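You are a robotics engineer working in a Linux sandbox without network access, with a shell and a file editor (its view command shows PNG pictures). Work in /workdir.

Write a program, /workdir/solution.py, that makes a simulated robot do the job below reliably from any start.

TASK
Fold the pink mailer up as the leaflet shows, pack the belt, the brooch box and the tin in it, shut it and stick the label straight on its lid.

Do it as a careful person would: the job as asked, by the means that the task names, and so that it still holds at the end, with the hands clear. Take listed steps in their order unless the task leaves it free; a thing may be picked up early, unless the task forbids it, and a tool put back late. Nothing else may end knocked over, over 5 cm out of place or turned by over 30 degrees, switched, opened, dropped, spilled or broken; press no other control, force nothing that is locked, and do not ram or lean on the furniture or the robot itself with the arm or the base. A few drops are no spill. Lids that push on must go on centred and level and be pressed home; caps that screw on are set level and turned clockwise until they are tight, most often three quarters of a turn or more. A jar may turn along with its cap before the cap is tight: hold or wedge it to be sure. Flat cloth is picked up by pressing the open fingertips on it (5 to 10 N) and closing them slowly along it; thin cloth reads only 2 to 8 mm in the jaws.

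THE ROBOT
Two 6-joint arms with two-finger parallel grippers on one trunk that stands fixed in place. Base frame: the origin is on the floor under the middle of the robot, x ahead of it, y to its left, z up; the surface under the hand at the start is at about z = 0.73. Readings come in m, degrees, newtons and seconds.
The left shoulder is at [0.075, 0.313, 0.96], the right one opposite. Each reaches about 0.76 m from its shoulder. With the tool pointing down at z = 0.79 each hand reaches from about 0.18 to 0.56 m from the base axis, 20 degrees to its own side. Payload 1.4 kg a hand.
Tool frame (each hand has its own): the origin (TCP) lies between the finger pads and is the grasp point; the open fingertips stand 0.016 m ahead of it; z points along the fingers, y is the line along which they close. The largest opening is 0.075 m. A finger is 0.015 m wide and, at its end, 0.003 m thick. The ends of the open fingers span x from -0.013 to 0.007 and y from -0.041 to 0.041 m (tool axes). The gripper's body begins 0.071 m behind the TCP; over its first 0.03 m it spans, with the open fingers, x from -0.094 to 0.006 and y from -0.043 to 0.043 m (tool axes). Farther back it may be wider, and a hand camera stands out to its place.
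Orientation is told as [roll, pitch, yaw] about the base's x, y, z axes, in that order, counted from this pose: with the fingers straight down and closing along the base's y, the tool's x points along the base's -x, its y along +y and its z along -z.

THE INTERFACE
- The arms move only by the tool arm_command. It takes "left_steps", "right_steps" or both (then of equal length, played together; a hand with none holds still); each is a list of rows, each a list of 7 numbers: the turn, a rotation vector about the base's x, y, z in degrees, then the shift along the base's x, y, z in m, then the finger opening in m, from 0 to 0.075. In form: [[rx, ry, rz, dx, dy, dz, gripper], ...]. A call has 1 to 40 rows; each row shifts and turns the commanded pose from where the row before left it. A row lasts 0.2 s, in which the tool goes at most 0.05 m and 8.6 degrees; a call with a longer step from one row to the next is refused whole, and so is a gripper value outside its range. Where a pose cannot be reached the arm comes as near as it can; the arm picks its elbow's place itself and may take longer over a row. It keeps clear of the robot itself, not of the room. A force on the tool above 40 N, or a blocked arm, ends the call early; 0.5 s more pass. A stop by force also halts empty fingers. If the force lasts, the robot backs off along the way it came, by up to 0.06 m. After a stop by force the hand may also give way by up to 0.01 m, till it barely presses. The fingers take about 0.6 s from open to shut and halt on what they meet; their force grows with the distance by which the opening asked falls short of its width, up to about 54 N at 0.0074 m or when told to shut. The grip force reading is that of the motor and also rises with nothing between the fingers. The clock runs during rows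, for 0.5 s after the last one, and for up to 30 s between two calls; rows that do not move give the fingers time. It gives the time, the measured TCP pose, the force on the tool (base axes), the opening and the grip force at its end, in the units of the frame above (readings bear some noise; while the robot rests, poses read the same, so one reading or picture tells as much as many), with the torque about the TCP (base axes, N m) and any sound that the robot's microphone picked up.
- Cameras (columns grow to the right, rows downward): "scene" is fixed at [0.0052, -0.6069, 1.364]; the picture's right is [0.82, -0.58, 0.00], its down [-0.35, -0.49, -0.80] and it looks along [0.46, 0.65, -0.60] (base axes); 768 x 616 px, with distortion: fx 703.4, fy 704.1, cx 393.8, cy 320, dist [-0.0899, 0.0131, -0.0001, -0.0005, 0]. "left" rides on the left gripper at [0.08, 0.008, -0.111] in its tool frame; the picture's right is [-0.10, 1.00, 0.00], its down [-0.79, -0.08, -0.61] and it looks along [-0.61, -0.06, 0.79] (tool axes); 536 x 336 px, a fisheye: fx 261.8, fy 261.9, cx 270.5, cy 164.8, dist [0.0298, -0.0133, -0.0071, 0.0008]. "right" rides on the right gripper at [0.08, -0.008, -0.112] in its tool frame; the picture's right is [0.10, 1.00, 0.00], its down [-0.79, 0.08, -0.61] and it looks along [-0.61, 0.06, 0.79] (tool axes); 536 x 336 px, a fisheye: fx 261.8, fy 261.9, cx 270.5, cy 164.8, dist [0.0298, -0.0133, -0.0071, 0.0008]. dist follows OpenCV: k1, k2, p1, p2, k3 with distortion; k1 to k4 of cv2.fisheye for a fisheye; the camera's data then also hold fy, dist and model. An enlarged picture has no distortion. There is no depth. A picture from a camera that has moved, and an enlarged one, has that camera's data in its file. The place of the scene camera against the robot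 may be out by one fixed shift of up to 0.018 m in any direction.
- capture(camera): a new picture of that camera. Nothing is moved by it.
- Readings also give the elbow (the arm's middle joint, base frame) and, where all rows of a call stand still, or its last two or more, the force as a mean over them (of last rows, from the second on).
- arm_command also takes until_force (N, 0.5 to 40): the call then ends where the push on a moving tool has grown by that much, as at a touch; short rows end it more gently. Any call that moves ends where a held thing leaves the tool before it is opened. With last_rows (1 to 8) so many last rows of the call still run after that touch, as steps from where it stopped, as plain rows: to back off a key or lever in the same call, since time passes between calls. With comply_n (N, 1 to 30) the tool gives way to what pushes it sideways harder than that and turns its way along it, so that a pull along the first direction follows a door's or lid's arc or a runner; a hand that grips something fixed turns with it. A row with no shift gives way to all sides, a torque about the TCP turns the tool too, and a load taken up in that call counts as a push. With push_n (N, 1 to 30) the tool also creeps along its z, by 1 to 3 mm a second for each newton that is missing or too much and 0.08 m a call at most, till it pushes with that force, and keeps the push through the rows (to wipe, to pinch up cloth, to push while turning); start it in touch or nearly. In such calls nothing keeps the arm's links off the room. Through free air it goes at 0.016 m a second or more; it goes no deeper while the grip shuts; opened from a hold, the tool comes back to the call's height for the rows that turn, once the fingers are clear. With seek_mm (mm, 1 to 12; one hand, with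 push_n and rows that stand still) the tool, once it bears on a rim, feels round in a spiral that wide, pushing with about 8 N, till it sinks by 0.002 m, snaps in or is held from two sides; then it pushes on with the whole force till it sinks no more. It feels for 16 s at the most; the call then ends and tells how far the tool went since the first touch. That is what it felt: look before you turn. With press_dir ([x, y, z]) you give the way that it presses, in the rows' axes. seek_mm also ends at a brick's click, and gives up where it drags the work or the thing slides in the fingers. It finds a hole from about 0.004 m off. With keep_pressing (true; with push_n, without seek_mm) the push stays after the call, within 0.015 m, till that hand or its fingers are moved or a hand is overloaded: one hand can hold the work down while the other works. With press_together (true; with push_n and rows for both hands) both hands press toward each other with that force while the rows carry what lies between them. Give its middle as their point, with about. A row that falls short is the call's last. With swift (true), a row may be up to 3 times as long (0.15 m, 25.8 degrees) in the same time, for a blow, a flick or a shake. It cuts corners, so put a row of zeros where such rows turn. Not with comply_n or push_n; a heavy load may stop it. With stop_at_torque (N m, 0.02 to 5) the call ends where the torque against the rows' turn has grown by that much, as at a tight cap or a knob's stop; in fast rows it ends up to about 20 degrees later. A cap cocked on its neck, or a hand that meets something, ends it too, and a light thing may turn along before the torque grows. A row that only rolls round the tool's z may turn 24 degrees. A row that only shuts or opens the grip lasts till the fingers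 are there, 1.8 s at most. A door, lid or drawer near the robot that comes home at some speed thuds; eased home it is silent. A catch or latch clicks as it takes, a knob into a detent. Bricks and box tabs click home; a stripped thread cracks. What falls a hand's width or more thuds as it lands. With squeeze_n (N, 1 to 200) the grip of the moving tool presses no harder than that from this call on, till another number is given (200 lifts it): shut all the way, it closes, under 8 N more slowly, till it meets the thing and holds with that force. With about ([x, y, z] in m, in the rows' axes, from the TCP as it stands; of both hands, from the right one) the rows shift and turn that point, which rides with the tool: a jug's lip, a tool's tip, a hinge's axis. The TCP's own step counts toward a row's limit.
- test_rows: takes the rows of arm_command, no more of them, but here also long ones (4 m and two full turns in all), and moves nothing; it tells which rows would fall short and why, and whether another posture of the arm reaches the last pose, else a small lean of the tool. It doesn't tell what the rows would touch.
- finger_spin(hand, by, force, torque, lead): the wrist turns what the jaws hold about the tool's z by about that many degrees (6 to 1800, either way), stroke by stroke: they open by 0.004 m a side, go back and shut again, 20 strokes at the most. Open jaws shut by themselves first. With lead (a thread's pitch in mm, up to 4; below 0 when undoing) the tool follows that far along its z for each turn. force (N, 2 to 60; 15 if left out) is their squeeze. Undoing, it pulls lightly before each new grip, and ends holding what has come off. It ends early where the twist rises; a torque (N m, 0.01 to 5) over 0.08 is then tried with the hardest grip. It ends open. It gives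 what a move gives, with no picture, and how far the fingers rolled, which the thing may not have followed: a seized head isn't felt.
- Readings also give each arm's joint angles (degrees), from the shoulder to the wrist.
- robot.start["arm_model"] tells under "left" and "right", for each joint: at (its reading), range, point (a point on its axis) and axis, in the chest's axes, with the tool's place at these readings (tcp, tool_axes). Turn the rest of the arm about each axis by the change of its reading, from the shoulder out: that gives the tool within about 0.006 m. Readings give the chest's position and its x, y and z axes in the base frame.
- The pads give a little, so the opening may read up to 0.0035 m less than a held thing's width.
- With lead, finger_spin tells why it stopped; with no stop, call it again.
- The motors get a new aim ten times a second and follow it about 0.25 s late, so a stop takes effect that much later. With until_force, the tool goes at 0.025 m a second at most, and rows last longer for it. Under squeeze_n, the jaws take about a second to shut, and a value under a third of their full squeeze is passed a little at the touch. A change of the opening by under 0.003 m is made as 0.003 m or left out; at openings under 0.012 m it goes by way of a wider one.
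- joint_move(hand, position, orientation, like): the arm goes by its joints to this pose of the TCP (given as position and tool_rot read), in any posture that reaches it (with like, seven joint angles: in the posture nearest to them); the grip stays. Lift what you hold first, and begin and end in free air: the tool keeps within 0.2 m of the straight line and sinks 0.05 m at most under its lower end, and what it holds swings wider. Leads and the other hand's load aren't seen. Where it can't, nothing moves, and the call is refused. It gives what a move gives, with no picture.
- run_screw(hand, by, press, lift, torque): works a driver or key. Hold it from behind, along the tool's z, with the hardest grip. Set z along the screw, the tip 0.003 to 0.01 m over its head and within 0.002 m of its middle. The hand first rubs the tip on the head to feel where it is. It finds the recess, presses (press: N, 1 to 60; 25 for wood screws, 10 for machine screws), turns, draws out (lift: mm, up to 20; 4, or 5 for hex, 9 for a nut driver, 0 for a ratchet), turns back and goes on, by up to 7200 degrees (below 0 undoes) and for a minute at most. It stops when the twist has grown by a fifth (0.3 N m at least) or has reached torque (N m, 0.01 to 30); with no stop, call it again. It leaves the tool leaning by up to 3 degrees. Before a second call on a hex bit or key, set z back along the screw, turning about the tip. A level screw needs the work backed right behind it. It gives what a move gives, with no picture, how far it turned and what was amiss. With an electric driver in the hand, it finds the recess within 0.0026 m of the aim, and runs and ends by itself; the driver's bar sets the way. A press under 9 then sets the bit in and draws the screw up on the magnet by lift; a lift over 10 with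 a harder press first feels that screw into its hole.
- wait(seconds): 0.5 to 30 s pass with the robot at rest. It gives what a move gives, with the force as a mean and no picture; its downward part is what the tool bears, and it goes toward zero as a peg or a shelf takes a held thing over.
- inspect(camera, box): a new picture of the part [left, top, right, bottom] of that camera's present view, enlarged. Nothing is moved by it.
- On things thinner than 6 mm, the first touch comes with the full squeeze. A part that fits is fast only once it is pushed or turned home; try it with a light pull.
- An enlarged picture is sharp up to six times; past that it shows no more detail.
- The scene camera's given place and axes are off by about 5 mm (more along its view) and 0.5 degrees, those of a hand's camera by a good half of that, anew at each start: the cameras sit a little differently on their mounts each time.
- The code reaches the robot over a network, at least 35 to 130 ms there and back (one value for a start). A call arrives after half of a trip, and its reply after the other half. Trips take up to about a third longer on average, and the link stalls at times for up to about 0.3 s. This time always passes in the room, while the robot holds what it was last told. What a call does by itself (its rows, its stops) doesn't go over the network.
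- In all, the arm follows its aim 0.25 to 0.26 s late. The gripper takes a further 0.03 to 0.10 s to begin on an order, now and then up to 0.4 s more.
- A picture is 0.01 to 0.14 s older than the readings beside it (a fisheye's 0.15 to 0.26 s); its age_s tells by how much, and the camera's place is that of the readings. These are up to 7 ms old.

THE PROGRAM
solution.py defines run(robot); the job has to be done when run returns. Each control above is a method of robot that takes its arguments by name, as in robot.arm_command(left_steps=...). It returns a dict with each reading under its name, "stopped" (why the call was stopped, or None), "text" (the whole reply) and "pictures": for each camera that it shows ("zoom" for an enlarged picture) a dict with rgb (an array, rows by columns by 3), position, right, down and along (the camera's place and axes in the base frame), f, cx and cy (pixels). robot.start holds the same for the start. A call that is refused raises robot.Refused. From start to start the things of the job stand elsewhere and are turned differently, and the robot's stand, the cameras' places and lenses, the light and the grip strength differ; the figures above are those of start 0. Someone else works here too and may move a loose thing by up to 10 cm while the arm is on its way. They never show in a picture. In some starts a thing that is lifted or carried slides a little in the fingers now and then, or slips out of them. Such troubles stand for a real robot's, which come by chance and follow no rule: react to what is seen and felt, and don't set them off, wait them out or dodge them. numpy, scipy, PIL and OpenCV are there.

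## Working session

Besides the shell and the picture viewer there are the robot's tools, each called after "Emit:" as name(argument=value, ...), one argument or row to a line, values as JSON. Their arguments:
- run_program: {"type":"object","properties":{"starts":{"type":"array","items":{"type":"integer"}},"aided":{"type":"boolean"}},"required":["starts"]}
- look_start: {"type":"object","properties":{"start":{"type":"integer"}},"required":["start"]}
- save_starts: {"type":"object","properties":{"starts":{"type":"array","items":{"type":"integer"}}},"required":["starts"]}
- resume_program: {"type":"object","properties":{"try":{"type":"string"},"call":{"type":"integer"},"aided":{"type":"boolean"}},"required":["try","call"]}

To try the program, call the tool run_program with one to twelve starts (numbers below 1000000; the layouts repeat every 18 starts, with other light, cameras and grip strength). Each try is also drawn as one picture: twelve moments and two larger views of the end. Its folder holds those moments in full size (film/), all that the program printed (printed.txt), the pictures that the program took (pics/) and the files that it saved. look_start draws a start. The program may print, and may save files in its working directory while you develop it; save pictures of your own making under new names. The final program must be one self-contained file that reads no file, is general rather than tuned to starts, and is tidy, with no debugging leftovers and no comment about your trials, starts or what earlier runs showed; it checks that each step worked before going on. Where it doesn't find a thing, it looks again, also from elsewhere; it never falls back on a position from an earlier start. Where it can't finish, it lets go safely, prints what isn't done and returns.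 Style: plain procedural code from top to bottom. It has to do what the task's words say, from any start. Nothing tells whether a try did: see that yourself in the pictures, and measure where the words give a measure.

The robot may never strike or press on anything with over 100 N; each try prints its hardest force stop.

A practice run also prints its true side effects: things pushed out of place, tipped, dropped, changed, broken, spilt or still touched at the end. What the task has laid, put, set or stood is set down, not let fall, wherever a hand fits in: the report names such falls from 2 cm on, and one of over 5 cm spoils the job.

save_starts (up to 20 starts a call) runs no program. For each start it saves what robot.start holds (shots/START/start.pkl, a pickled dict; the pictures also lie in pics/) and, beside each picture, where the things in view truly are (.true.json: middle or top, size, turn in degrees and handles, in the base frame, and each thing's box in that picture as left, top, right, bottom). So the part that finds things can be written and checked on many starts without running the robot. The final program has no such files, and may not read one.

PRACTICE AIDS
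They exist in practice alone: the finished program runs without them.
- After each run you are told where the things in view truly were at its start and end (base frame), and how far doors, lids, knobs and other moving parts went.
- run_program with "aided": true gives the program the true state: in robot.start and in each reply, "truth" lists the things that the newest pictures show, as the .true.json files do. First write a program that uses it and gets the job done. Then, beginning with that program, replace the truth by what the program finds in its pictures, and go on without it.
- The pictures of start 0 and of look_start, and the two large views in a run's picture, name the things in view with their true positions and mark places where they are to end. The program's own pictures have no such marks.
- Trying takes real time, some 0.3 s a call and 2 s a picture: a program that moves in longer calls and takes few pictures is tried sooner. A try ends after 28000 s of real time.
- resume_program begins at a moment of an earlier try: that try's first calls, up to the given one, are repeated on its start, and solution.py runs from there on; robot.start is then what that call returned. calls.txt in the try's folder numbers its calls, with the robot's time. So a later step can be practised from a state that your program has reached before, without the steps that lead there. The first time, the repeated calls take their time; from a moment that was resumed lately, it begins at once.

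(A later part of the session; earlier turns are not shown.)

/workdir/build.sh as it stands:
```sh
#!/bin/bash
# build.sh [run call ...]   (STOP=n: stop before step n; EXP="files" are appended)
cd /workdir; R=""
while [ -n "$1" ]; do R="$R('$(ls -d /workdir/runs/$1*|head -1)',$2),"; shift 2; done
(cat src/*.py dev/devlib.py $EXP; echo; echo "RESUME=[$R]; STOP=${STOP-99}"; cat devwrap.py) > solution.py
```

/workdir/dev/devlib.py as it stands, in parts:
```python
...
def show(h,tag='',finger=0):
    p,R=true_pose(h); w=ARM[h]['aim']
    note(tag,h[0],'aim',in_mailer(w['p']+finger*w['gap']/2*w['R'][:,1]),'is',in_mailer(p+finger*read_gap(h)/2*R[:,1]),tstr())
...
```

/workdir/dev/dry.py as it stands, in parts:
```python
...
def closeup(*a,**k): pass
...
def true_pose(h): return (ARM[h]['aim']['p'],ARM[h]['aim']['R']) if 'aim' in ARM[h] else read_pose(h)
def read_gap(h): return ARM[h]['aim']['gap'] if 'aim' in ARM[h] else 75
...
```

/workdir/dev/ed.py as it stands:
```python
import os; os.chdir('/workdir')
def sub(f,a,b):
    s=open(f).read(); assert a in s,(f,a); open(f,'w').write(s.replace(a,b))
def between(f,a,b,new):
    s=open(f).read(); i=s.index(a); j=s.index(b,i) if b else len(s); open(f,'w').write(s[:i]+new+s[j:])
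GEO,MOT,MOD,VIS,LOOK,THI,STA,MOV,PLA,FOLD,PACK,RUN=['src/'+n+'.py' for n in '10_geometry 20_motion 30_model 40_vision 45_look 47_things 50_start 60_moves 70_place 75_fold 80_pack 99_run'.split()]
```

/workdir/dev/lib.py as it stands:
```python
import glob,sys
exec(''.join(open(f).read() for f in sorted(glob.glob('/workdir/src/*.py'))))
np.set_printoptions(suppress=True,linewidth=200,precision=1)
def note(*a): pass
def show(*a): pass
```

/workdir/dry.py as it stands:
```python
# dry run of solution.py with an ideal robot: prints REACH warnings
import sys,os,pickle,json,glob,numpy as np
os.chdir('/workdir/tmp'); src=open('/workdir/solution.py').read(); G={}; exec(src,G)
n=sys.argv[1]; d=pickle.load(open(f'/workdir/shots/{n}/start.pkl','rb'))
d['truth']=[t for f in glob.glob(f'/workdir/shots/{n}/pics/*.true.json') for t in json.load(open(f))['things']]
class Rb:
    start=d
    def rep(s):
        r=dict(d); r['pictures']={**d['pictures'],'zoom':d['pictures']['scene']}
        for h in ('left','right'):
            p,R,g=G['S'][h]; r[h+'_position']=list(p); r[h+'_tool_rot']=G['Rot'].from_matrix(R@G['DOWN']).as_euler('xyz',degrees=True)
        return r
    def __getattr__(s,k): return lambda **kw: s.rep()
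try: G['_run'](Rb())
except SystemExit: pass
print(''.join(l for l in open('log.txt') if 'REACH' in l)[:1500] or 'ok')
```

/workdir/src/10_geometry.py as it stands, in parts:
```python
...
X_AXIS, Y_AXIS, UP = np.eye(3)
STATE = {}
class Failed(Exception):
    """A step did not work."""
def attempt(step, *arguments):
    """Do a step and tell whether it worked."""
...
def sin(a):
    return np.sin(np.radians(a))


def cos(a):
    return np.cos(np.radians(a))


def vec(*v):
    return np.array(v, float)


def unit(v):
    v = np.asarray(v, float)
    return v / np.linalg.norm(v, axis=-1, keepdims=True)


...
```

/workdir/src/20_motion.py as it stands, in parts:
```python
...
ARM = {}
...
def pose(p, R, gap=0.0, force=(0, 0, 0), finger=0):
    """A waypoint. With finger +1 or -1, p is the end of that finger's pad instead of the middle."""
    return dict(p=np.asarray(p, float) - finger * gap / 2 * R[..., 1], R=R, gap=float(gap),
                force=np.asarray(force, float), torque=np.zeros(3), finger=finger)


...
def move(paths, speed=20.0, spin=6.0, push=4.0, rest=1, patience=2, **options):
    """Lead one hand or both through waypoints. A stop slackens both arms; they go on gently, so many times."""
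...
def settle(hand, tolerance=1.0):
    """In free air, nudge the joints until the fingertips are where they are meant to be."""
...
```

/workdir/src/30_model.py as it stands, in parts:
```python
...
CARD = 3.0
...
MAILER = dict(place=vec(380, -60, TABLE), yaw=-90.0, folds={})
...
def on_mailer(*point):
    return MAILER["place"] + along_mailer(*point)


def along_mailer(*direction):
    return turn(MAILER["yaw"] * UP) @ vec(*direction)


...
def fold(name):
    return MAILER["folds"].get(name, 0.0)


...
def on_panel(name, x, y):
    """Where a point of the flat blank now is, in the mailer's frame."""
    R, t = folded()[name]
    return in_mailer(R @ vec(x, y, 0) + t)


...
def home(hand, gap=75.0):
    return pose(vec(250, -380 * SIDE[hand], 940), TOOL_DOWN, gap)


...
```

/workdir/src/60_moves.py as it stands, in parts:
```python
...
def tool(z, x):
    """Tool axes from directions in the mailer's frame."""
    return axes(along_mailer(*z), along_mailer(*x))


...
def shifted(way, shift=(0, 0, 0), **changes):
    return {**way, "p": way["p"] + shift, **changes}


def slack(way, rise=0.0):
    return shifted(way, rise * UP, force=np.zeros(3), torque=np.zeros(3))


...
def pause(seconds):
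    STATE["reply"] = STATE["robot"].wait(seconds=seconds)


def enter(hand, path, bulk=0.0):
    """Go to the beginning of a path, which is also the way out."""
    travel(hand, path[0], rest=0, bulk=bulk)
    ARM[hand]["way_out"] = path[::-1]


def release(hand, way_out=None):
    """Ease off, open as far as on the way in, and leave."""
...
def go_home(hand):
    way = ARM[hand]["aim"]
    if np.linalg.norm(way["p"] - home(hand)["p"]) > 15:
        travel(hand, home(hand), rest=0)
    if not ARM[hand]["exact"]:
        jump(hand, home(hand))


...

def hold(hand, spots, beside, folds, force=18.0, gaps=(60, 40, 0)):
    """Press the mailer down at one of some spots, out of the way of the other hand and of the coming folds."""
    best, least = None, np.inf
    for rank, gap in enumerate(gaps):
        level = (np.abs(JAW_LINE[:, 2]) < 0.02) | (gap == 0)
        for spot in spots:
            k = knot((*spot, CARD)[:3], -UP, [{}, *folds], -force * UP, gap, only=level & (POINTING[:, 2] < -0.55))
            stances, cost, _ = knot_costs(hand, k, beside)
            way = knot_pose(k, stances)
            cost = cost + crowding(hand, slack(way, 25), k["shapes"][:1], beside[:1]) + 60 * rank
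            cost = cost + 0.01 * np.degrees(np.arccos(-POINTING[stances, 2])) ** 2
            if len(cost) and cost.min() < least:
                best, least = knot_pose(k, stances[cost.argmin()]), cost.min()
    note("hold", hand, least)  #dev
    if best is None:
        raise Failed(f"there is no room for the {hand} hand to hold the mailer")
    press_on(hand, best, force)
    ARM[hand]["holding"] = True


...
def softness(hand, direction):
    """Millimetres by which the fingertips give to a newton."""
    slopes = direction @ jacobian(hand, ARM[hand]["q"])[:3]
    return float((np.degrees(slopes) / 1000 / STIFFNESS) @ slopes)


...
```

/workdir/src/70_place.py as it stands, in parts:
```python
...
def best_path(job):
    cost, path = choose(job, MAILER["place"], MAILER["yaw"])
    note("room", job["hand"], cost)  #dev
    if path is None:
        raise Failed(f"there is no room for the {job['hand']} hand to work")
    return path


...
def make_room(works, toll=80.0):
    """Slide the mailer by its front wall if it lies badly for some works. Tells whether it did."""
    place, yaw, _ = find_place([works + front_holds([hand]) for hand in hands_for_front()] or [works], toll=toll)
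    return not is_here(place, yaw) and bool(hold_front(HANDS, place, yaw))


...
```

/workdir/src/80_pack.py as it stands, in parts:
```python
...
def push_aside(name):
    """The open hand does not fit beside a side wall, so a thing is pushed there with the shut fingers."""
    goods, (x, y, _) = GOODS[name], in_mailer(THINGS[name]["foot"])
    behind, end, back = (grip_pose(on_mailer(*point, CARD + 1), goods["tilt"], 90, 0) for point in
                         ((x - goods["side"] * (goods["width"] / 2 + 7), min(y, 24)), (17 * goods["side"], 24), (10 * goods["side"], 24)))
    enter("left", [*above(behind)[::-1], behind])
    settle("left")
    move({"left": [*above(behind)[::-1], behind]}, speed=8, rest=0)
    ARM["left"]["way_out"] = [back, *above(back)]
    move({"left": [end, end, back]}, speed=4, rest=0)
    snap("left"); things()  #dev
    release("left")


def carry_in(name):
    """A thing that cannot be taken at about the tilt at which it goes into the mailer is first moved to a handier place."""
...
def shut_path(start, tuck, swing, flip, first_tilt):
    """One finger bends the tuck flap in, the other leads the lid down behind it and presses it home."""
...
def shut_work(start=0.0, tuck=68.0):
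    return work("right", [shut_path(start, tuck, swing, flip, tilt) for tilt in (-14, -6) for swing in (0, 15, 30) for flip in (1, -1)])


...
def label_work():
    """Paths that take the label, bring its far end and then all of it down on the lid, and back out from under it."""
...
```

View /workdir/tmp/a.png

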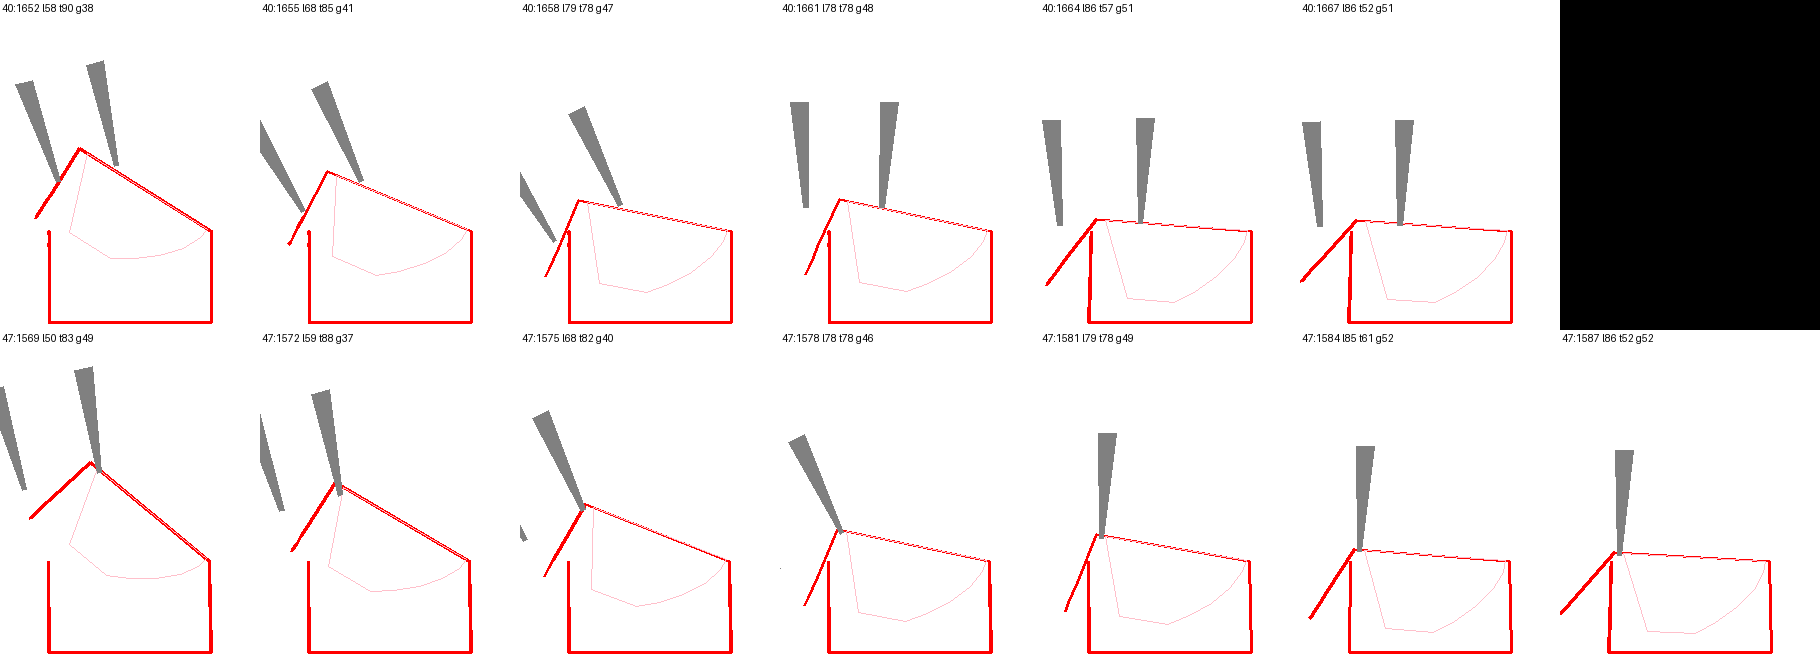

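```bash
cd /workdir; sed -n 132,174p src/30_model.py; sed -n 275,359p src/30_model.py; grep -n "def attempt" -A14 src/10_geometry.py
```

```text
# ---------------------------------------------------------------- room for the hands

def gripper_balls():
    """Rows (x, y, z, radius, finger) that roughly fill the shut gripper, from its fingertips."""
    balls = []
    for z, half in ((-3, 1.6), (-10, 2.3), (-19, 3.4), (-30, 5), (-42, 7.5), (-55, 10.5), (-70, 13.5)):
        far = np.interp(-z, (0, 51, 71), (-6, -55, -94))
        for x in np.linspace(6 - half, far + half, 2 + int((6 - far) / 18)):
            balls += [(x, s * half, z, half, s) for s in (1, -1)]
    balls += [(x, y, -102, 17, 0) for x in (-9, -33, -56, -79) for y in (-27, 0, 27)]
    balls += [(-ROLL_OFFSET, 0, z, 36, 0) for z in (-130, -155, -182)]
    balls += [(x, 0, -140, 12, 0) for x in (5, 30, 55)] + [(84, 0, -135, 24, 0)]
    return np.array(balls)


GRIPPER = gripper_balls()
# Balls along the arm, as mixtures of the shoulder, the elbow, the wrist and the wrist's centre.
LINK_BALLS = np.array([(0, 0, 0.5, 0.5), *((0, t, 1 - t, 0) for t in np.linspace(0, 1, 6)), (0.2, 0.8, 0, 0), (0.4, 0.6, 0, 0)])
RADII = np.r_[GRIPPER[:, 3], 46, [46] * len(LINK_BALLS)]
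# The room that each ball should keep from the card, which the fingertips are meant to touch.
CARD_ROOM = np.r_[np.minimum(-0.22 * GRIPPER[:, 2] - 3, 18), [18] * (1 + len(LINK_BALLS))]
# Boxes are (middle, axes, half size).
BODY = [(vec(0, 0, 823), np.eye(3), vec(152, 480, 23)), *((vec(60, y, 900), np.eye(3), vec(55, 55, 70)) for y in (300, -300))]
ROOM = {}


def arm_balls(hand, way):
    """Middles of the balls round the gripper, the wrist and the arm."""
    local = GRIPPER[:, :3] + np.multiply.outer(way["gap"], GRIPPER[:, 4:] * (0, 0.5, 0))
    _, _, joint_axes, joints = forward(hand, inverse(hand, way["p"], way["R"])[0])
    motor = joints[..., 4:5, :] - 64 * SIDE[hand] * joint_axes[..., 4:5, :]
    links = LINK_BALLS @ joints[..., 1:5, :]
    return np.concatenate([way["p"][..., None, :] + local @ way["R"].swapaxes(-1, -2), motor, links], -2)


def box_gaps(points, boxes):
    """How far points keep from the nearest box; below zero inside one."""
    beyond = (np.abs((points - middle) @ R) - half for middle, R, half in boxes)
    return np.min([np.linalg.norm(np.maximum(b, 0), axis=-1) + np.minimum(b.max(-1), 0) for b in beyond], 0)


        needed -= max(0, attempt - 200) / 30
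        gaps = np.interp(np.linspace(0, 1, len(p) + 1)[1:], (0.4, 0.7), (start["gap"], goal["gap"]))
        if (clearance(hand, dict(pose(p, R), gap=gaps), bulk) > needed).all():
            ways = [dict(goal, p=a, R=b, gap=c) for a, b, c in zip(p, R, gaps)]
            # The robot's guard reckons with the opening that the fingers have when a call begins.
            closing = (gaps > goal["gap"] + 1).sum() + 1 if start["gap"] > goal["gap"] + 15 else 0
            for part, rows in ((ways[:closing], 0), (ways[closing:], rest)):
                if part:
                    move({hand: part}, speed=45, spin=8.3, rest=rows, patience=0)
            return
    raise Failed(f"there is no free way for the {hand} arm")


# ---------------------------------------------------------------- how to hold the hand along a stroke

def all_stances():
    """Tool axes in the mailer's frame, about 15 degrees apart, from straight down to nearly level."""
    stances = []
    for tilt, step in ((0, 360), (12, 45), (23, 30), (34, 15), (45, 15), (56, 15), (66, 15)):
        for heading in range(0, 360, step):
            lean = turn(tilt * cross(vec(cos(heading), sin(heading), 0), UP))
            stances += [lean @ turn(spin * UP) @ TOOL_DOWN for spin in range(0, 360, 15)]
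    return np.array(stances)


STANCES = all_stances()
CAMERA_SIDE, JAW_LINE, POINTING = STANCES.transpose(2, 0, 1)


def knot(point, push=(0, 0, 0), folds=(), force=(0, 0, 0), gap=0.0, finger=0, only=True, panel=None):
    """A place, in the mailer's frame, where a fingertip touches a panel while it pushes one way."""
    return dict(point=vec(*point), push=vec(*push), shapes=[folded(f) for f in (folds if isinstance(folds, list) else [folds])],
                force=vec(*force), gap=gap, finger=finger, only=np.broadcast_to(only, len(STANCES)), panel=panel)


def overlap(hand, k, way):
    """How far the fingers would reach through the panel that their tip is to push."""
    (R, t), hull = k["shapes"][0][k["panel"]], PANELS[k["panel"]]["hull"]
    local = (arm_balls(hand, way) - t) @ R
    aside = (local[..., :2] @ hull[:, :2].T + hull[:, 2]).max(-1)
    depth = np.sign(along_mailer(*k["push"]) @ R[:, 2]) * local[..., 2] + CARD / 2
    return np.maximum(np.minimum(depth, 3 - aside) + RADII, 0)[..., np.flatnonzero(GRIPPER[:, 4])].max(-1)


def knot_pose(k, stance):
    """The fingertip stands back from the card by what it measures that way."""
    back = np.abs(k["push"] @ STANCES[stance]) @ (4.5, 1.5 if k["finger"] else 3.0, 0)
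    return pose(MAILER["place"] + (k["point"] - back[..., None] * k["push"]) @ turn(MAILER["yaw"] * UP).T,
                turn(MAILER["yaw"] * UP) @ STANCES[stance], k["gap"], along_mailer(*k["force"]), k["finger"])


def knot_costs(hand, k, beside=None):
    """The stances that can be taken at a knot, how short of room they are, and their joint angles."""
    stances = np.flatnonzero(k["only"])
    way = knot_pose(k, stances)
    q, margin = inverse(hand, way["p"], way["R"])
    stances, q = stances[margin > 3], q[margin > 3]
    way = knot_pose(k, stances)
    cost = crowding(hand, way, k["shapes"], beside) + (4 * overlap(hand, k, way) ** 2 if k["panel"] else 0)
    best = np.argsort(cost)[:min(500, np.isfinite(cost).sum())]
    return stances[best], cost[best], q[best]


def plan(hand, knots, beside=None):
    """Waypoints through the knots, with the hand turned so that it has room and turns little."""
    layers = []
    for k in knots:
        stances, cost, q = knot_costs(hand, k, beside)
        before = None
        if layers and len(stances):
            last, total, last_q, _ = layers[-1]
            cosines = (STANCES[stances].reshape(-1, 9) @ STANCES[last].reshape(-1, 9).T - 1) / 2
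            swing = np.degrees(np.arccos(np.clip(cosines, -1, 1)))
            steps = total + np.where((swing < 25) & (np.abs(q[:, None] - last_q).max(2) < 45), 0.1 * swing ** 2, np.inf)
            before, cost = steps.argmin(1), cost + steps.min(1)
        if not np.isfinite(cost).any():
            note("no plan at", len(layers), k["point"], len(stances))  #dev
            raise Failed(f"there is no room for the {hand} hand to work")
        layers.append((stances, cost, q, before))
    ways, choice = [], layers[-1][1].argmin()
    note("plan", hand, layers[-1][1].min())  #dev
    for k, (stances, _, _, before) in zip(knots[::-1], layers[::-1]):
        ways.insert(0, knot_pose(k, stances[choice]))
        choice = None if before is None else before[choice]
    return ways
25:def attempt(step, *arguments):
26-    """Do a step and tell whether it worked."""
27-    try:
28-        step(*arguments)
29-    except (Failed, STATE["robot"].Refused) as trouble:
30-        print("Trouble:", trouble)
31-        note("TROUBLE", trouble)  #dev
32-        return False
33-    return True
34-
35-
36-# ---------------------------------------------------------------- small geometry
37-
38-def sin(a):
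39-    return np.sin(np.radians(a))
```

```bash
cd /workdir; python3 - <<'E'
exec(open('/workdir/dev/ed.py').read())
between(PACK,'def shut_path(','def lid_is_shut','''def shut_path(start, tuck, swing, flip, first_tilt):
    """One finger bends the tuck flap in, the other leads the lid down behind it and presses it home."""
    hinge = on_panel("lid", 0, 115)

    def ray(angle):
        return vec(0, -sin(angle), cos(angle))

    def way(behind, tilt, gap, force, drive):
        R = tool(cos(swing) * ray(180 + tilt) - sin(swing) * X_AXIS, flip * X_AXIS)
        middle = on_mailer(*(behind + gap / 2 * ray(90 + tilt)))
        return dict(pose(middle, R, gap, along_mailer(0, *force)), drive=along_mailer(*drive))

    def both(lid, tuck, force=(0, 0), drive=(0, 0, 0), wider=0.0, rise=0.0):
        corner, tilt = hinge + 103.5 * ray(lid), np.interp(lid, (0, 60), (first_tilt, 30))
        ahead = corner + 37 * ray(lid + tuck) + CARD / 2 * ray(lid + tuck - 90)
        line, back = ray(90 + tilt), ray(lid - 90)
        gap = wider + (CARD / 2 - (ahead - corner) @ back) / (-line @ back)
        return way(ahead - gap * line + rise * UP, tilt, gap, force, drive)

    def bending(tuck, wider):
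        """A push toward the lid's crease bends the tuck flap and leaves the lid as it is."""
        inward = -unit(103.5 * ray(start) + 37 * ray(start + tuck))
        return both(start, tuck, (0.3, -4.5) if start < 15 else 2.5 * inward[1:], inward, wider)

    def leading(lid):
        force = (-np.interp(lid, (15, 40), (2, 0)) * (start < 15), np.interp(lid, (15, 45), (-4.5, -2.5)) if start < 15 else -1)
        return both(lid, np.interp(lid, (0, 60), (122, 114)), force, ray(lid + 90))

    def one(lid, tilt, gap, force=3.5):
        return way(hinge + 72 * ray(lid) + CARD / 2 * ray(lid - 90), tilt, gap, (0, -force), ray(lid + 90))

    return [both(start, tuck, wider=10, rise=35), both(start, tuck, wider=10, rise=6), both(start, tuck, wider=8),
            bending(90, 6), bending(105, 5), bending(122, 0),
            *(leading(lid) for lid in (10, 20, 30, 40, 50, 58, 64, 69) if lid > start + 3),
            one(71, 15, 44), one(74, 0, 50), one(76, 0, 62), one(82, 0, 62), one(90, 0, 62), one(90, 0, 62, 9)]


''')
between(PACK,'def shut_lid():','# ---------------------------------------------------------------- the label','''def keep_up(hand, path, most=4.0):
    """Follow waypoints, and push the harder along the way that each one drives, the more the hand lags."""
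    extra = 0.0
    for way in path:
        for _ in range(3):
            move({hand: shifted(way, force=way["force"] + extra * way["drive"])}, speed=7, push=2)
            lag = (way["p"] - true_pose(hand)[0]) @ way["drive"]
            closeup(); show(hand, f"lid {read_gap(hand):.1f} lag {lag:.1f} extra {extra:.1f}")  #dev
            last, extra = extra, float(np.clip(extra + 0.6 * lag / softness(hand, way["drive"]), 0, most))
            if lag < 4 or last == most:
                break


def shut_lid():
    """The left fingers stand on the table where the mailer would slide to: before it, or behind it if the lid is half down."""
    start = np.clip(fold("lid") - 3, 0, 55)
    if start < 15 and make_room([shut_work(), label_work()]):
        return
    path = best_path(shut_work(start, fold("tuck")))
    stops = [(x, -61.5 if start < 15 else 61.5, 0) for x in (-10, -25, -40)]
    attempt(hold, "left", stops, path[::2], [{"lid": 45, "tuck": 120}], 10, (0,))
    enter("right", path)
    move({"right": path[1]}, speed=8)
    settle("right")
    move({"right": path[2]}, speed=7, rest=0)
    keep_up("right", path[3:-1])
    move({"right": path[-1]}, push=2)
    closeup(); show("right", "lid end")  #dev
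    release("right", [slack(path[-1]), slack(path[-1], 150)])
    MAILER["folds"].update({"lid": 90.0, "tuck": 90.0})


''')
E
./build.sh 083_start40 1564 083_start47 1484 083_start41 1487; export OMP_NUM_THREADS=1 OPENBLAS_NUM_THREADS=1; for c in 083_start40:1564 083_start47:1484; do V=1 python3 dev/dry.py $c 10 2>&1 | grep -vE "settle|^[0-9]* ?lid " | head -12 | cut -c1-200; done
```

```text
(no output)
```

```bash
cd /workdir; cat dev/dry.py | head -80; cat build.sh
```

```text
# dry run: python3 dev/dry.py LAYOUT[,LAYOUT..] [first [last]]  or  RUN:CALL [last];  V=1 explains each plan
import sys,os,pickle,time
exec(open('/workdir/dev/lib.py').read()); exec(open('/workdir/dev/layouts.py').read())
V=os.environ.get('V'); OUT=[]
def note(*a):
    if isinstance(a[0],str) and a[0] in('room','plan','hold','no plan at','TROUBLE','no view','place','drag to'):
        if V: print(' ',*[round(x) if isinstance(x,float) and x<1e9 else x for x in a])
        elif a[0] in('room','plan','hold'): OUT.append(f'{a[0][0]}{a[1][0].upper()}{a[2]:.0f}')
        else: OUT.append(' '.join(str(round(x) if isinstance(x,float) else x) for x in a))
def closeup(*a,**k): pass
keep=closeup
snap=pause=things=lab=settle=fit_mailer=calibrate=closeup
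tstr=lambda:''
[exec(open('/workdir/'+f).read(),globals()) for f in os.environ.get('EXP','').split()]
if V: exec(open('/workdir/dev/explain.py').read())
def take(h): return {'x':1}
def look_for(name,hand,places):
    if name=='label' and hand=='left': THINGS[name]=dict(foot=places[0],yaw=0)
    if not view_over(hand,places[0]): OUT.append('noview:'+name)
    furnish()
def spot(*a): return True
def locate(*a): return dict(clearness=0)
_push=push_aside
def push_aside(name):
    _push(name); THINGS[name]['foot']=on_mailer(43*GOODS[name]['side'],GOODS[name]['spot'][1],3)
class Rb:
    class Refused(Exception): pass
    start=pickle.load(open('/workdir/shots/16/start.pkl','rb'))
def play(ways,**o):
    for way in ways:
        for h in way: row_to(h,way[h])
    w={h:ARM[h]['aim'] for h in HANDS}; STATE['heard']+='click'*(fold('front wall')==90 and STATE.get('chg',0)>0)
    v=min(room_gaps(h,w[h],[w[other(h)]]).min() for h in ways[0])
    if v<0: OUT.append(f'!!{"".join(h[0] for h in ways[0])}{in_mailer(w[h]["p"]).round()}{v:.0f}'+str([(h[0],room_gaps(h,w[h],[]).min().round().item(),int(room_gaps(h,w[h],[w[other(h)]]).argmin())) for h in ways[0]]))
    return len(ways),None
def jump(h,w): ARM[h]['exact']=True
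def true_pose(h): return (ARM[h]['aim']['p'],ARM[h]['aim']['R']) if 'aim' in ARM[h] else read_pose(h)
def read_gap(h): return ARM[h]['aim']['gap'] if 'aim' in ARM[h] else 75
_cw=change_walls
def change_walls(*a): _cw(*a); STATE['chg']=1
_repeat=repeat
def repeat(step,done,panels,tries):
    for _ in range(tries):
        if done(): return
        step(); withdraw()
        if os.environ.get('LOOK'): look()
        if fold('right back ear')>0 and fold('left outer wall')<10: MAILER['folds']['back wall']=74
    raise Failed('tries')
if not os.environ.get('LOOK'): look=closeup
def go(first,last):
    for s in STEPS[first:last]:
        t=time.time(); OUT.clear()
        if V: print('--',s.__name__)
        try: s()
        except Failed as e: print('  ',s.__name__,*OUT,'FAILED',e); break
        print('  ',s.__name__,*OUT,f'({time.time()-t:.0f}s)',flush=True)
if ':' in sys.argv[1]:
    run,call=sys.argv[1].split(':')
    S=pickle.load(open(glob.glob(f'/workdir/runs/{run}*')[0]+f'/state_{call}.pkl','rb'))
    for k,v in S['g'].items():
        if k in globals(): globals()[k].clear(); globals()[k].update(v)
    STATE['robot']=Rb(); go(S['i'],int(sys.argv[2]) if len(sys.argv)>2 else 99)
else:
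  for i in map(int,sys.argv[1].split(',')):
    start_arms(Rb()); set_layout(i); print('layout',i,MAIL[i])
    for h in HANDS: row_to(h,home(h))
    STATE['table edge']=outline_points()[:,0].min()-8
    if os.environ.get('LOOK'): survey()
    go(1,int(sys.argv[2]) if len(sys.argv)>2 else 99)
#!/bin/bash
# build.sh [run call ...]   (STOP=n: stop before step n; EXP="files" are appended)
cd /workdir; R=""
while [ -n "$1" ]; do R="$R('$(ls -d /workdir/runs/$1*|head -1)',$2),"; shift 2; done
(cat src/*.py dev/devlib.py $EXP; echo; echo "RESUME=[$R]; STOP=${STOP-99}"; cat devwrap.py) > solution.py
```

```bash
cd /workdir; export OMP_NUM_THREADS=1 OPENBLAS_NUM_THREADS=1; for c in 083_start40:1564 083_start47:1484 083_start48:1572 083_start44:1583; do python3 dev/dry.py $c 11 2>&1 | cut -c1-300; done; for c in 083_start40:1632; do python3 dev/dry.py $c 11 2>&1 | cut -c1-300; done
```

```text
   do_lid place 39 [379.5   4.5 730.6] -77 0 rR15 hL120 (5s)
   do_lid place 42 [369.8 -28.7 730.4] -92 0 rR4 hL188 (6s)
   do_lid place 508 [361.4 -29.9 730.7] -82 0 rR0 hL609 !!r[  0. -22.  74.]-2[('r', 92.0, 40)] !!r[  0. -49.  64.]-1[('r', 91.0, 22)] !!r[  0. -49.  64.]-1[('r', 91.0, 22)] (82s)
   do_lid place 135 [406.  -30.  730.4] -90 0 rL0 place 54 [406.  -30.  730.4] -90 0 rR4 hL79 (7s)
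   do_lid rR0 hL20 (3s)
```

```bash
cd /workdir; python3 - <<'E'
exec(open('/workdir/dev/ed.py').read())
sub(MOV,'force=18.0, gaps=(60, 40, 0)):','force=18.0, gaps=(60, 40, 0), most=np.inf):')
sub(MOV,'best, least = None, np.inf\n    for rank','best, least = None, most\n    for rank')
sub(PACK,'''    stops = [(x, -61.5 if start < 15 else 61.5, 0) for x in (-10, -25, -40)]
    attempt(hold, "left", stops, path[::2], [{"lid": 45, "tuck": 120}], 10, (0,))
''','''    for across in ((-10, -25, -40), (-55, -70)):
        stops = [(x, -61.5 if start < 15 else 61.5, 0) for x in across]
        if attempt(hold, "left", stops, path[::2], [{"lid": 45, "tuck": 120}], 10, (0,), 320):
            break
''')
E
./build.sh 083_start40 1564 083_start47 1484 083_start41 1487;  export OMP_NUM_THREADS=1 OPENBLAS_NUM_THREADS=1; python3 dev/dry.py 083_start48:1572 11 2>&1 | cut -c1-300; STOP=11 ./build.sh 083_start40 1564 083_start47 1484 083_start41 1487
```

```text
Trouble: there is no room for the left hand to hold the mailer
   do_lid place 508 [361.4 -29.9 730.7] -82 0 rR0 hL320 TROUBLE there is no room for the left hand to hold the mailer hL299 (85s)
```

Emit:
resume_program(
  try="083_start40",
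  call=1564,
  aided=true,
)

```text
start 40: the program ran to its end; ended at 1897 s after 117 calls; force stops 0; side effects: none; picture: runs/084_start40/film.png
truly, at the start (base frame, m): pink mailer middle [0.344, -0.044, 0.731], turned -98.0 degrees; belt middle [0.441, 0.3, 0.744], turned -43.0 degrees; pink mailer inside top [0.348, -0.044, 0.733], turned -98.0 degrees; brooch box middle [0.495, 0.359, 0.744], turned -39.0 degrees; tin middle [0.55, 0.417, 0.744], turned -43.0 degrees; label middle [0.395, -0.343, 0.805], turned -86.0 degrees; pink mailer front wall middle [0.261, -0.033, 0.731], turned to 0.0 degrees (shut 90.0, open 0.0); pink mailer left front ear middle [0.277, 0.075, 0.731], turned to -0.0 degrees (shut 90.0, open 0.0); pink mailer right front ear middle [0.247, -0.14, 0.731], turned to -0.0 degrees (shut 90.0, open 0.0); pink mailer left outer wall middle [0.36, 0.074, 0.731], turned to -0.0 degrees (shut 90.0, open 0.0); pink mailer right outer wall middle [0.328, -0.162, 0.731], turned to -0.0 degrees (shut 90.0, open 0.0); pink mailer back wall middle [0.428, -0.055, 0.731], turned to -0.0 degrees (shut 90.0, open 0.0); pink mailer left wall top middle [0.365, 0.108, 0.731], turned to 0.0 degrees (shut 90.0, open 0.0); pink mailer right wall top middle [0.324, -0.195, 0.731], turned to 0.0 degrees (shut 90.0, open 0.0); pink mailer left inner wall middle [0.369, 0.141, 0.731], turned to 0.0 degrees (shut 90.0, open 0.0); pink mailer left back ear middle [0.441, 0.053, 0.731], turned to 0.0 degrees (shut 90.0, open 0.0)
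truly, at the end (base frame, m): pink mailer middle [0.378, 0.003, 0.731], turned -79.0 degrees; label middle [0.395, -0.343, 0.805], turned -86.0 degrees; label feeder middle [0.44, -0.34, 0.767], turned -86.0 degrees; order tray middle [0.495, 0.359, 0.736], turned -43.0 degrees; pink mailer left wall top middle [0.362, 0.086, 0.793], turned to 81.5 degrees (shut 90.0, open 0.0); pink mailer left outer wall middle [0.361, 0.089, 0.762], turned to 89.6 degrees (shut 90.0, open 0.0); pink mailer right wall top middle [0.395, -0.081, 0.793], turned to 88.0 degrees (shut 90.0, open 0.0); pink mailer right front ear middle [0.365, -0.087, 0.761], turned to 89.5 degrees (shut 90.0, open 0.0); pink mailer left inner wall middle [0.363, 0.082, 0.764], turned to 97.8 degrees (shut 90.0, open 0.0); pink mailer left lid wing middle [0.364, 0.078, 0.769], turned to 90.9 degrees (shut 90.0, open 0.0); pink mailer right outer wall middle [0.396, -0.084, 0.762], turned to 89.5 degrees (shut 90.0, open 0.0); pink mailer right inner wall middle [0.394, -0.077, 0.763], turned to 91.3 degrees (shut 90.0, open 0.0); pink mailer right lid wing middle [0.394, -0.072, 0.769], turned to 91.6 degrees (shut 90.0, open 0.0); pink mailer front wall middle [0.325, -0.008, 0.762], turned to 89.2 degrees (shut 90.0, open 0.0); pink mailer tuck flap middle [0.328, -0.007, 0.762], turned to 89.1 degrees (shut 90.0, open 0.0); yellow t-shirt middle [0.585, -0.525, 0.736], its own corners (two of the hem, then the upper outer ends) [[0.419, -0.649, 0.732], [0.751, -0.649, 0.732], [0.654, -0.546, 0.735], [0.516, -0.541, 0.735]], the middle of its top edge [0.585, -0.625, 0.736], 51% lying open
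truly, parts that move: pink mailer front wall turns from 90 (shut) to 0 (open) degrees: 0 at the start, 0 to 138.2 on the way, 89.2 at the end; pink mailer left front ear turns from 90 (shut) to 0 (open) degrees: -0 at the start, -6.8 to 158.6 on the way, 89.5 at the end; pink mailer right front ear turns from 90 (shut) to 0 (open) degrees: -0 at the start, -6.8 to 160.9 on the way, 89.5 at the end; pink mailer left outer wall turns from 90 (shut) to 0 (open) degrees: -0 at the start, -0 to 90.3 on the way, 89.6 at the end; pink mailer right outer wall turns from 90 (shut) to 0 (open) degrees: -0 at the start, -0 to 89.9 on the way, 89.5 at the end; pink mailer back wall turns from 90 (shut) to 0 (open) degrees: -0 at the start, -0.1 to 142.6 on the way, 91.2 at the end; pink mailer left wall top turns from 90 (shut) to 0 (open) degrees: 0 at the start, -0.4 to 82.6 on the way, 81.5 at the end; pink mailer right wall top turns from 90 (shut) to 0 (open) degrees: 0 at the start, -0.1 to 98.3 on the way, 88 at the end
```

```bash
cd /workdir; cat > lid.sh <<'E'
#!/bin/bash
awk '/10 do_lid/{f=1} /11 do_label/{f=0} f' runs/$1_start$2/log.txt | grep -E "^[0-9]+ (lid|place|STOP|TROUBLE|hold|LOOK|press)" | sed -E 's/M\[/ M[/; s/ (bw|fw|llw|lwt|rfe|riw|rlw|row|rwt|lbe|lfe|liw|low|rbe)=[-0-9]+//g; s/ +/ /g' | cut -c1-140
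E
chmod +x lid.sh; ./lid.sh 084 40
```

```text
1564 place 38.6 [379.5 4.5 730.6] -76.6 0
1564 hold left 119.6
1574 press l aim [-40. -61.5 3.8] is [-36. -60.6 5.7] M[380 5 731] -76 t0
1593 lid 44.0 lag -7.4 extra 0.0 r aim [ 0. 39. 165.1] is [ 1.4 35.7 156. ] M[381 4 731] -76 t0 l=7 t=105
1596 lid 44.0 lag -6.7 extra 0.0 r aim [ 0. 38.9 155.6] is [ 2.2 33.4 146.3] M[381 4 731] -76 t0 l=5 t=116
1599 lid 34.2 lag -5.6 extra 0.0 r aim [ 0. 38.4 145.8] is [ 2.2 32.6 137.6] M[381 4 731] -76 t0 l=7 t=132
1602 lid 34.7 lag -7.3 extra 0.0 r aim [ 0. 24.3 141.5] is [ 2.1 18.6 131.6] M[380 3 731] -76 t0 l=14 t=132
1605 lid 34.7 lag -3.9 extra 0.0 r aim [ 0. 11. 134.5] is [ 2.4 9.5 127.4] M[380 3 731] -77 t0 l=21 t=132
1608 lid 36.7 lag 0.0 extra 0.0 r aim [ 0. -0.7 125.4] is [ 2.9 1.9 121. ] M[379 2 731] -77 t0 l=27 t=131
1611 lid 36.7 lag 4.0 extra 0.0 r aim [ 0. -10.5 114.3] is [ 2.6 -5.4 114.4] M[379 2 731] -77 t0 l=34 t=130
1614 lid 37.0 lag 4.0 extra 0.3 r aim [ 0. -10.5 114.3] is [ 2.4 -5.4 114.5] M[379 2 731] -77 t0 l=34 t=130
1617 lid 37.0 lag 3.6 extra 0.5 r aim [ 0. -10.5 114.3] is [ 2.6 -5.8 114.3] M[379 2 731] -77 t0 l=34 t=130
1620 lid 37.8 lag 5.1 extra 0.8 r aim [ 0. -18. 101.7] is [ 2.4 -13.3 104.4] M[379 2 731] -77 t0 l=44 t=129
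1623 lid 38.1 lag 2.7 extra 1.1 r aim [ 0. -18. 101.7] is [ 2.1 -15. 102.6] M[379 2 731] -77 t0 l=46 t=128
1626 lid 41.4 lag -8.6 extra 1.3 r aim [ 0. -22.2 90.8] is [ 1.7 -26.7 83.4] M[379 3 731] -77 t0 l=65 t=117
1629 lid 42.3 lag -9.2 extra 0.7 r aim [ 0. -23.1 81.8] is [ 1.9 -29.3 74.5] M[379 3 731] -77 t0 l=72 t=113
1632 lid 45.1 lag -1.8 extra 0.1 r aim [ 0. -22.2 74.1] is [ 0.3 -25.1 73.3] M[382 6 731] -78 t0 l=72 t=112
1635 lid 42.3 lag 1.2 extra 0.0 r aim [ 0. -34.8 81.7] is [ 2.5 -29.2 81. ] M[381 5 731] -78 t0 l=71 t=104
1638 lid 49.6 lag -2.8 extra 0.1 r aim [ 0. -39.8 83.8] is [ 3.2 -34.6 79.4] M[380 3 731] -78 t0 l=76 t=101
1641 lid 61.9 lag -3.7 extra 0.0 r aim [ 0. -46.5 81.4] is [ 2.6 -40.8 76.1] M[378 2 731] -79 t0 l=80 t=99
1644 lid 61.9 lag -2.6 extra 0.0 r aim [ 0. -48.1 74. ] is [ 2.6 -41.8 70.5] M[378 2 731] -79 t0 l=84 t=95
1647 lid 61.9 lag -0.9 extra 0.0 r aim [ 0. -49. 64.] is [ 2.3 -42.1 63.1] M[378 2 731] -79 t0 l=91 t=88
1650 lid end r aim [ 0. -49. 64.] is [ 2.7 -42. 62.6] M[378 2 731] -79 t0 l=91 t=88
1681 LOOK 6 c=0.96 moved 5.5,-3.3,-2.7 l:88 t:86 | err 3.0,-0.9,-0.3 !lwt:90/82 !liw:90/98 | M[378 3 731] -79 t0
```

```bash
cd /workdir; cat > tmp/exp_retry.py <<'E'
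_keep_up=keep_up
def keep_up(hand,path,most=4.0):
    if not STATE.get('once'):
        STATE['once']=1; _keep_up(hand,path[:12],most); w=ARM[hand]['aim']
        release(hand,[slack(w),slack(w,150)]); raise Failed('test')
    _keep_up(hand,path,most)
E
EXP=tmp/exp_retry.py STOP=11 ./build.sh 083_start40 1564
```

```text
(no output)
```

Emit:
resume_program(
  try="083_start40",
  call=1564,
  aided=true,
)

```text
start 40: the program ran to its end; ended at 1978 s after 188 calls; force stops 0; side effects: none; picture: runs/085_start40/film.png
truly, at the start (base frame, m): pink mailer middle [0.344, -0.044, 0.731], turned -98.0 degrees; belt middle [0.441, 0.3, 0.744], turned -43.0 degrees; pink mailer inside top [0.348, -0.044, 0.733], turned -98.0 degrees; brooch box middle [0.495, 0.359, 0.744], turned -39.0 degrees; tin middle [0.55, 0.417, 0.744], turned -43.0 degrees; label middle [0.395, -0.343, 0.805], turned -86.0 degrees; pink mailer front wall middle [0.261, -0.033, 0.731], turned to 0.0 degrees (shut 90.0, open 0.0); pink mailer left front ear middle [0.277, 0.075, 0.731], turned to -0.0 degrees (shut 90.0, open 0.0); pink mailer right front ear middle [0.247, -0.14, 0.731], turned to -0.0 degrees (shut 90.0, open 0.0); pink mailer left outer wall middle [0.36, 0.074, 0.731], turned to -0.0 degrees (shut 90.0, open 0.0); pink mailer right outer wall middle [0.328, -0.162, 0.731], turned to -0.0 degrees (shut 90.0, open 0.0); pink mailer back wall middle [0.428, -0.055, 0.731], turned to -0.0 degrees (shut 90.0, open 0.0); pink mailer left wall top middle [0.365, 0.108, 0.731], turned to 0.0 degrees (shut 90.0, open 0.0); pink mailer right wall top middle [0.324, -0.195, 0.731], turned to 0.0 degrees (shut 90.0, open 0.0); pink mailer left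 inner wall middle [0.369, 0.141, 0.731], turned to 0.0 degrees (shut 90.0, open 0.0); pink mailer left back ear middle [0.441, 0.053, 0.731], turned to 0.0 degrees (shut 90.0, open 0.0)
truly, at the end (base frame, m): pink mailer middle [0.379, 0.004, 0.731], turned -79.0 degrees; label middle [0.395, -0.343, 0.805], turned -86.0 degrees; label feeder middle [0.44, -0.34, 0.767], turned -86.0 degrees; order tray middle [0.495, 0.359, 0.736], turned -43.0 degrees; pink mailer left wall top middle [0.363, 0.088, 0.793], turned to 81.4 degrees (shut 90.0, open 0.0); pink mailer left outer wall middle [0.362, 0.091, 0.762], turned to 89.6 degrees (shut 90.0, open 0.0); pink mailer left inner wall middle [0.364, 0.084, 0.764], turned to 97.8 degrees (shut 90.0, open 0.0); pink mailer right wall top middle [0.396, -0.08, 0.793], turned to 88.0 degrees (shut 90.0, open 0.0); pink mailer right front ear middle [0.366, -0.086, 0.761], turned to 89.5 degrees (shut 90.0, open 0.0); pink mailer left lid wing middle [0.365, 0.08, 0.768], turned to 90.1 degrees (shut 90.0, open 0.0); pink mailer right outer wall middle [0.396, -0.083, 0.762], turned to 89.5 degrees (shut 90.0, open 0.0); pink mailer right inner wall middle [0.395, -0.076, 0.763], turned to 91.4 degrees (shut 90.0, open 0.0); pink mailer right lid wing middle [0.395, -0.071, 0.768], turned to 91.6 degrees (shut 90.0, open 0.0); pink mailer front wall middle [0.326, -0.007, 0.762], turned to 89.2 degrees (shut 90.0, open 0.0); pink mailer tuck flap middle [0.329, -0.006, 0.761], turned to 88.4 degrees (shut 90.0, open 0.0); yellow t-shirt middle [0.585, -0.525, 0.736], its own corners (two of the hem, then the upper outer ends) [[0.419, -0.649, 0.732], [0.751, -0.649, 0.732], [0.654, -0.546, 0.735], [0.516, -0.541,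 0.735]], the middle of its top edge [0.585, -0.625, 0.736], 51% lying open
truly, parts that move: pink mailer front wall turns from 90 (shut) to 0 (open) degrees: 0 at the start, 0 to 90.3 on the way, 89.2 at the end; pink mailer left front ear turns from 90 (shut) to 0 (open) degrees: -0 at the start, -0 to -0 on the way, -0 at the end; pink mailer right front ear turns from 90 (shut) to 0 (open) degrees: -0 at the start, -0 to 89.5 on the way, 89.5 at the end; pink mailer left outer wall turns from 90 (shut) to 0 (open) degrees: -0 at the start, -0 to 89.6 on the way, 89.6 at the end; pink mailer right outer wall turns from 90 (shut) to 0 (open) degrees: -0 at the start, -0 to 89.6 on the way, 89.5 at the end; pink mailer back wall turns from 90 (shut) to 0 (open) degrees: -0 at the start, -0 to 91.3 on the way, 91.2 at the end; pink mailer left wall top turns from 90 (shut) to 0 (open) degrees: 0 at the start, 0 to 81.6 on the way, 81.4 at the end; pink mailer right wall top turns from 90 (shut) to 0 (open) degrees: 0 at the start, 0 to 88 on the way, 88 at the end
Trouble: test
Trouble: the arms cannot make a move: right hand would fall short: row 7, 8, 9, 10, 11, 12, 13, 14, 15, 16, 17 (row 7: the arm would meet the other arm; short by 0.009 m and 0.0 degrees; another posture of the arm reaches the last pose)
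```

```bash
cd /workdir; ./lid.sh 085 40 | tail -n +17 | cut -c1-150
```

```text
1632 lid 43.1 lag 0.8 extra 0.2 r aim [ 0. -34.8 81.7] is [ 2.3 -28.8 80.4] M[380 3 731] -78 t0 l=71 t=107
1634 TROUBLE test
1663 LOOK 6 c=0.97 moved -0.0,-1.1,-2.9 l:67 t:96 | err -1.1,-1.3,-0.5 !lwt:90/82 !liw:90/98 | M[380 5 731] -79 t0
1663 hold left 20.2
1673 press l aim [-40. 61.5 2.9] is [-37.8 63.9 -0.4] M[380 5 731] -79 t0 l=64 t=106
1692 lid 50.7 lag -7.2 extra 0.0 r aim [ 0. -30.9 103.5] is [ -0.3 -22.6 106.4] M[384 6 731] -78 t0 l=51 t=100
1695 lid 47.9 lag -6.3 extra 0.0 r aim [ 0. -23.4 98.2] is [ -0.4 -16.3 100.8] M[384 6 731] -78 t0 l=50 t=110
1698 lid 39.5 lag -7.6 extra 0.0 r aim [ 0. -17. 93.5] is [-0.8 -8. 98.1] M[387 7 732] -78 t0 l=52 t=123
1701 lid 43.7 lag 2.8 extra 0.0 r aim [ -0. -23.1 81.8] is [ -2.5 -18.2 82.6] M[387 7 731] -78 t0 l=64 t=113
1704 lid 44.8 lag 0.2 extra 0.3 r aim [ -0. -22.2 74.1] is [ -1.4 -21.4 74. ] M[387 6 731] -78 t0 l=71 t=108
1707 lid 44.5 lag -2.2 extra 0.3 r aim [ 0. -34.8 81.7] is [ -0.5 -30.7 77.9] M[381 4 731] -79 t0 l=73 t=103
1710 lid 50.7 lag -1.3 extra 0.0 r aim [ 0. -39.8 83.8] is [ 0.1 -33.4 80.6] M[381 4 731] -79 t0 l=74 t=102
1713 lid 61.9 lag -2.4 extra 0.0 r aim [ -0. -46.5 81.4] is [ -1.6 -38.4 76.8] M[380 4 731] -79 t0 l=77 t=100
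1716 lid 61.9 lag -1.8 extra 0.0 r aim [ -0. -48.1 74. ] is [ -1.9 -40.7 71.2] M[379 4 731] -79 t0 l=82 t=97
1719 lid 61.9 lag -2.6 extra 0.0 r aim [ 0. -49. 64.] is [ -2.2 -40.9 61.4] M[379 4 731] -79 t0 l=91 t=88
1722 lid end r aim [ 0. -49. 64.] is [ -2.9 -40.6 61.7] M[379 4 731] -79 t0 l=91 t=88
1723 TROUBLE the arms cannot make a move: right hand would fall short: row 7, 8, 9, 10, 11, 12, 13, 14, 15, 16, 17 (row 7: the arm would mee
1752 LOOK 6 c=0.96 moved 4.1,-0.9,0.1 l:88 t:86 | err 2.2,-1.0,-0.3 !lwt:90/81 !liw:90/98 | M[379 4 731] -79 t0
```

```bash
cd /workdir; python3 - <<'E'
exec(open('/workdir/dev/ed.py').read())
sub(PACK,'else 2.5 * inward[1:]','else 1.5 * inward[1:]')
sub(PACK,'''    move({"right": path[-1]}, push=2)
''','''    release("left")
    go_home("left")
    move({"right": path[-1]}, push=2)
''')
E
cat > tmp/exp_retry.py <<'E'
_keep_up=keep_up
def keep_up(hand,path,most=4.0):
    if not STATE.get('once'):
        STATE['once']=1; _keep_up(hand,path[:7],most); w=ARM[hand]['aim']
        move({hand:slack(w,60)}); pause(2)
        R=path[-1]['R']
        def at(l): return pose(on_mailer(0,54-70*sin(l),64+70*cos(l)),R,0,along_mailer(0,-2*cos(l),-4*sin(l)))
        move({hand:[slack(at(10),90),slack(at(10),30),slack(at(10))]},speed=10); release('left'); go_home('left')
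        move({hand:[at(l) for l in (30,45,60,70,82)]},speed=7); closeup(); show(hand,'lid test')
        w=ARM[hand]['aim']; release(hand,[slack(w),slack(w,150)]); raise Failed('test')
    _keep_up(hand,path,most)
E
EXP=tmp/exp_retry.py STOP=11 ./build.sh 083_start40 1564
```

```text
(no output)
```

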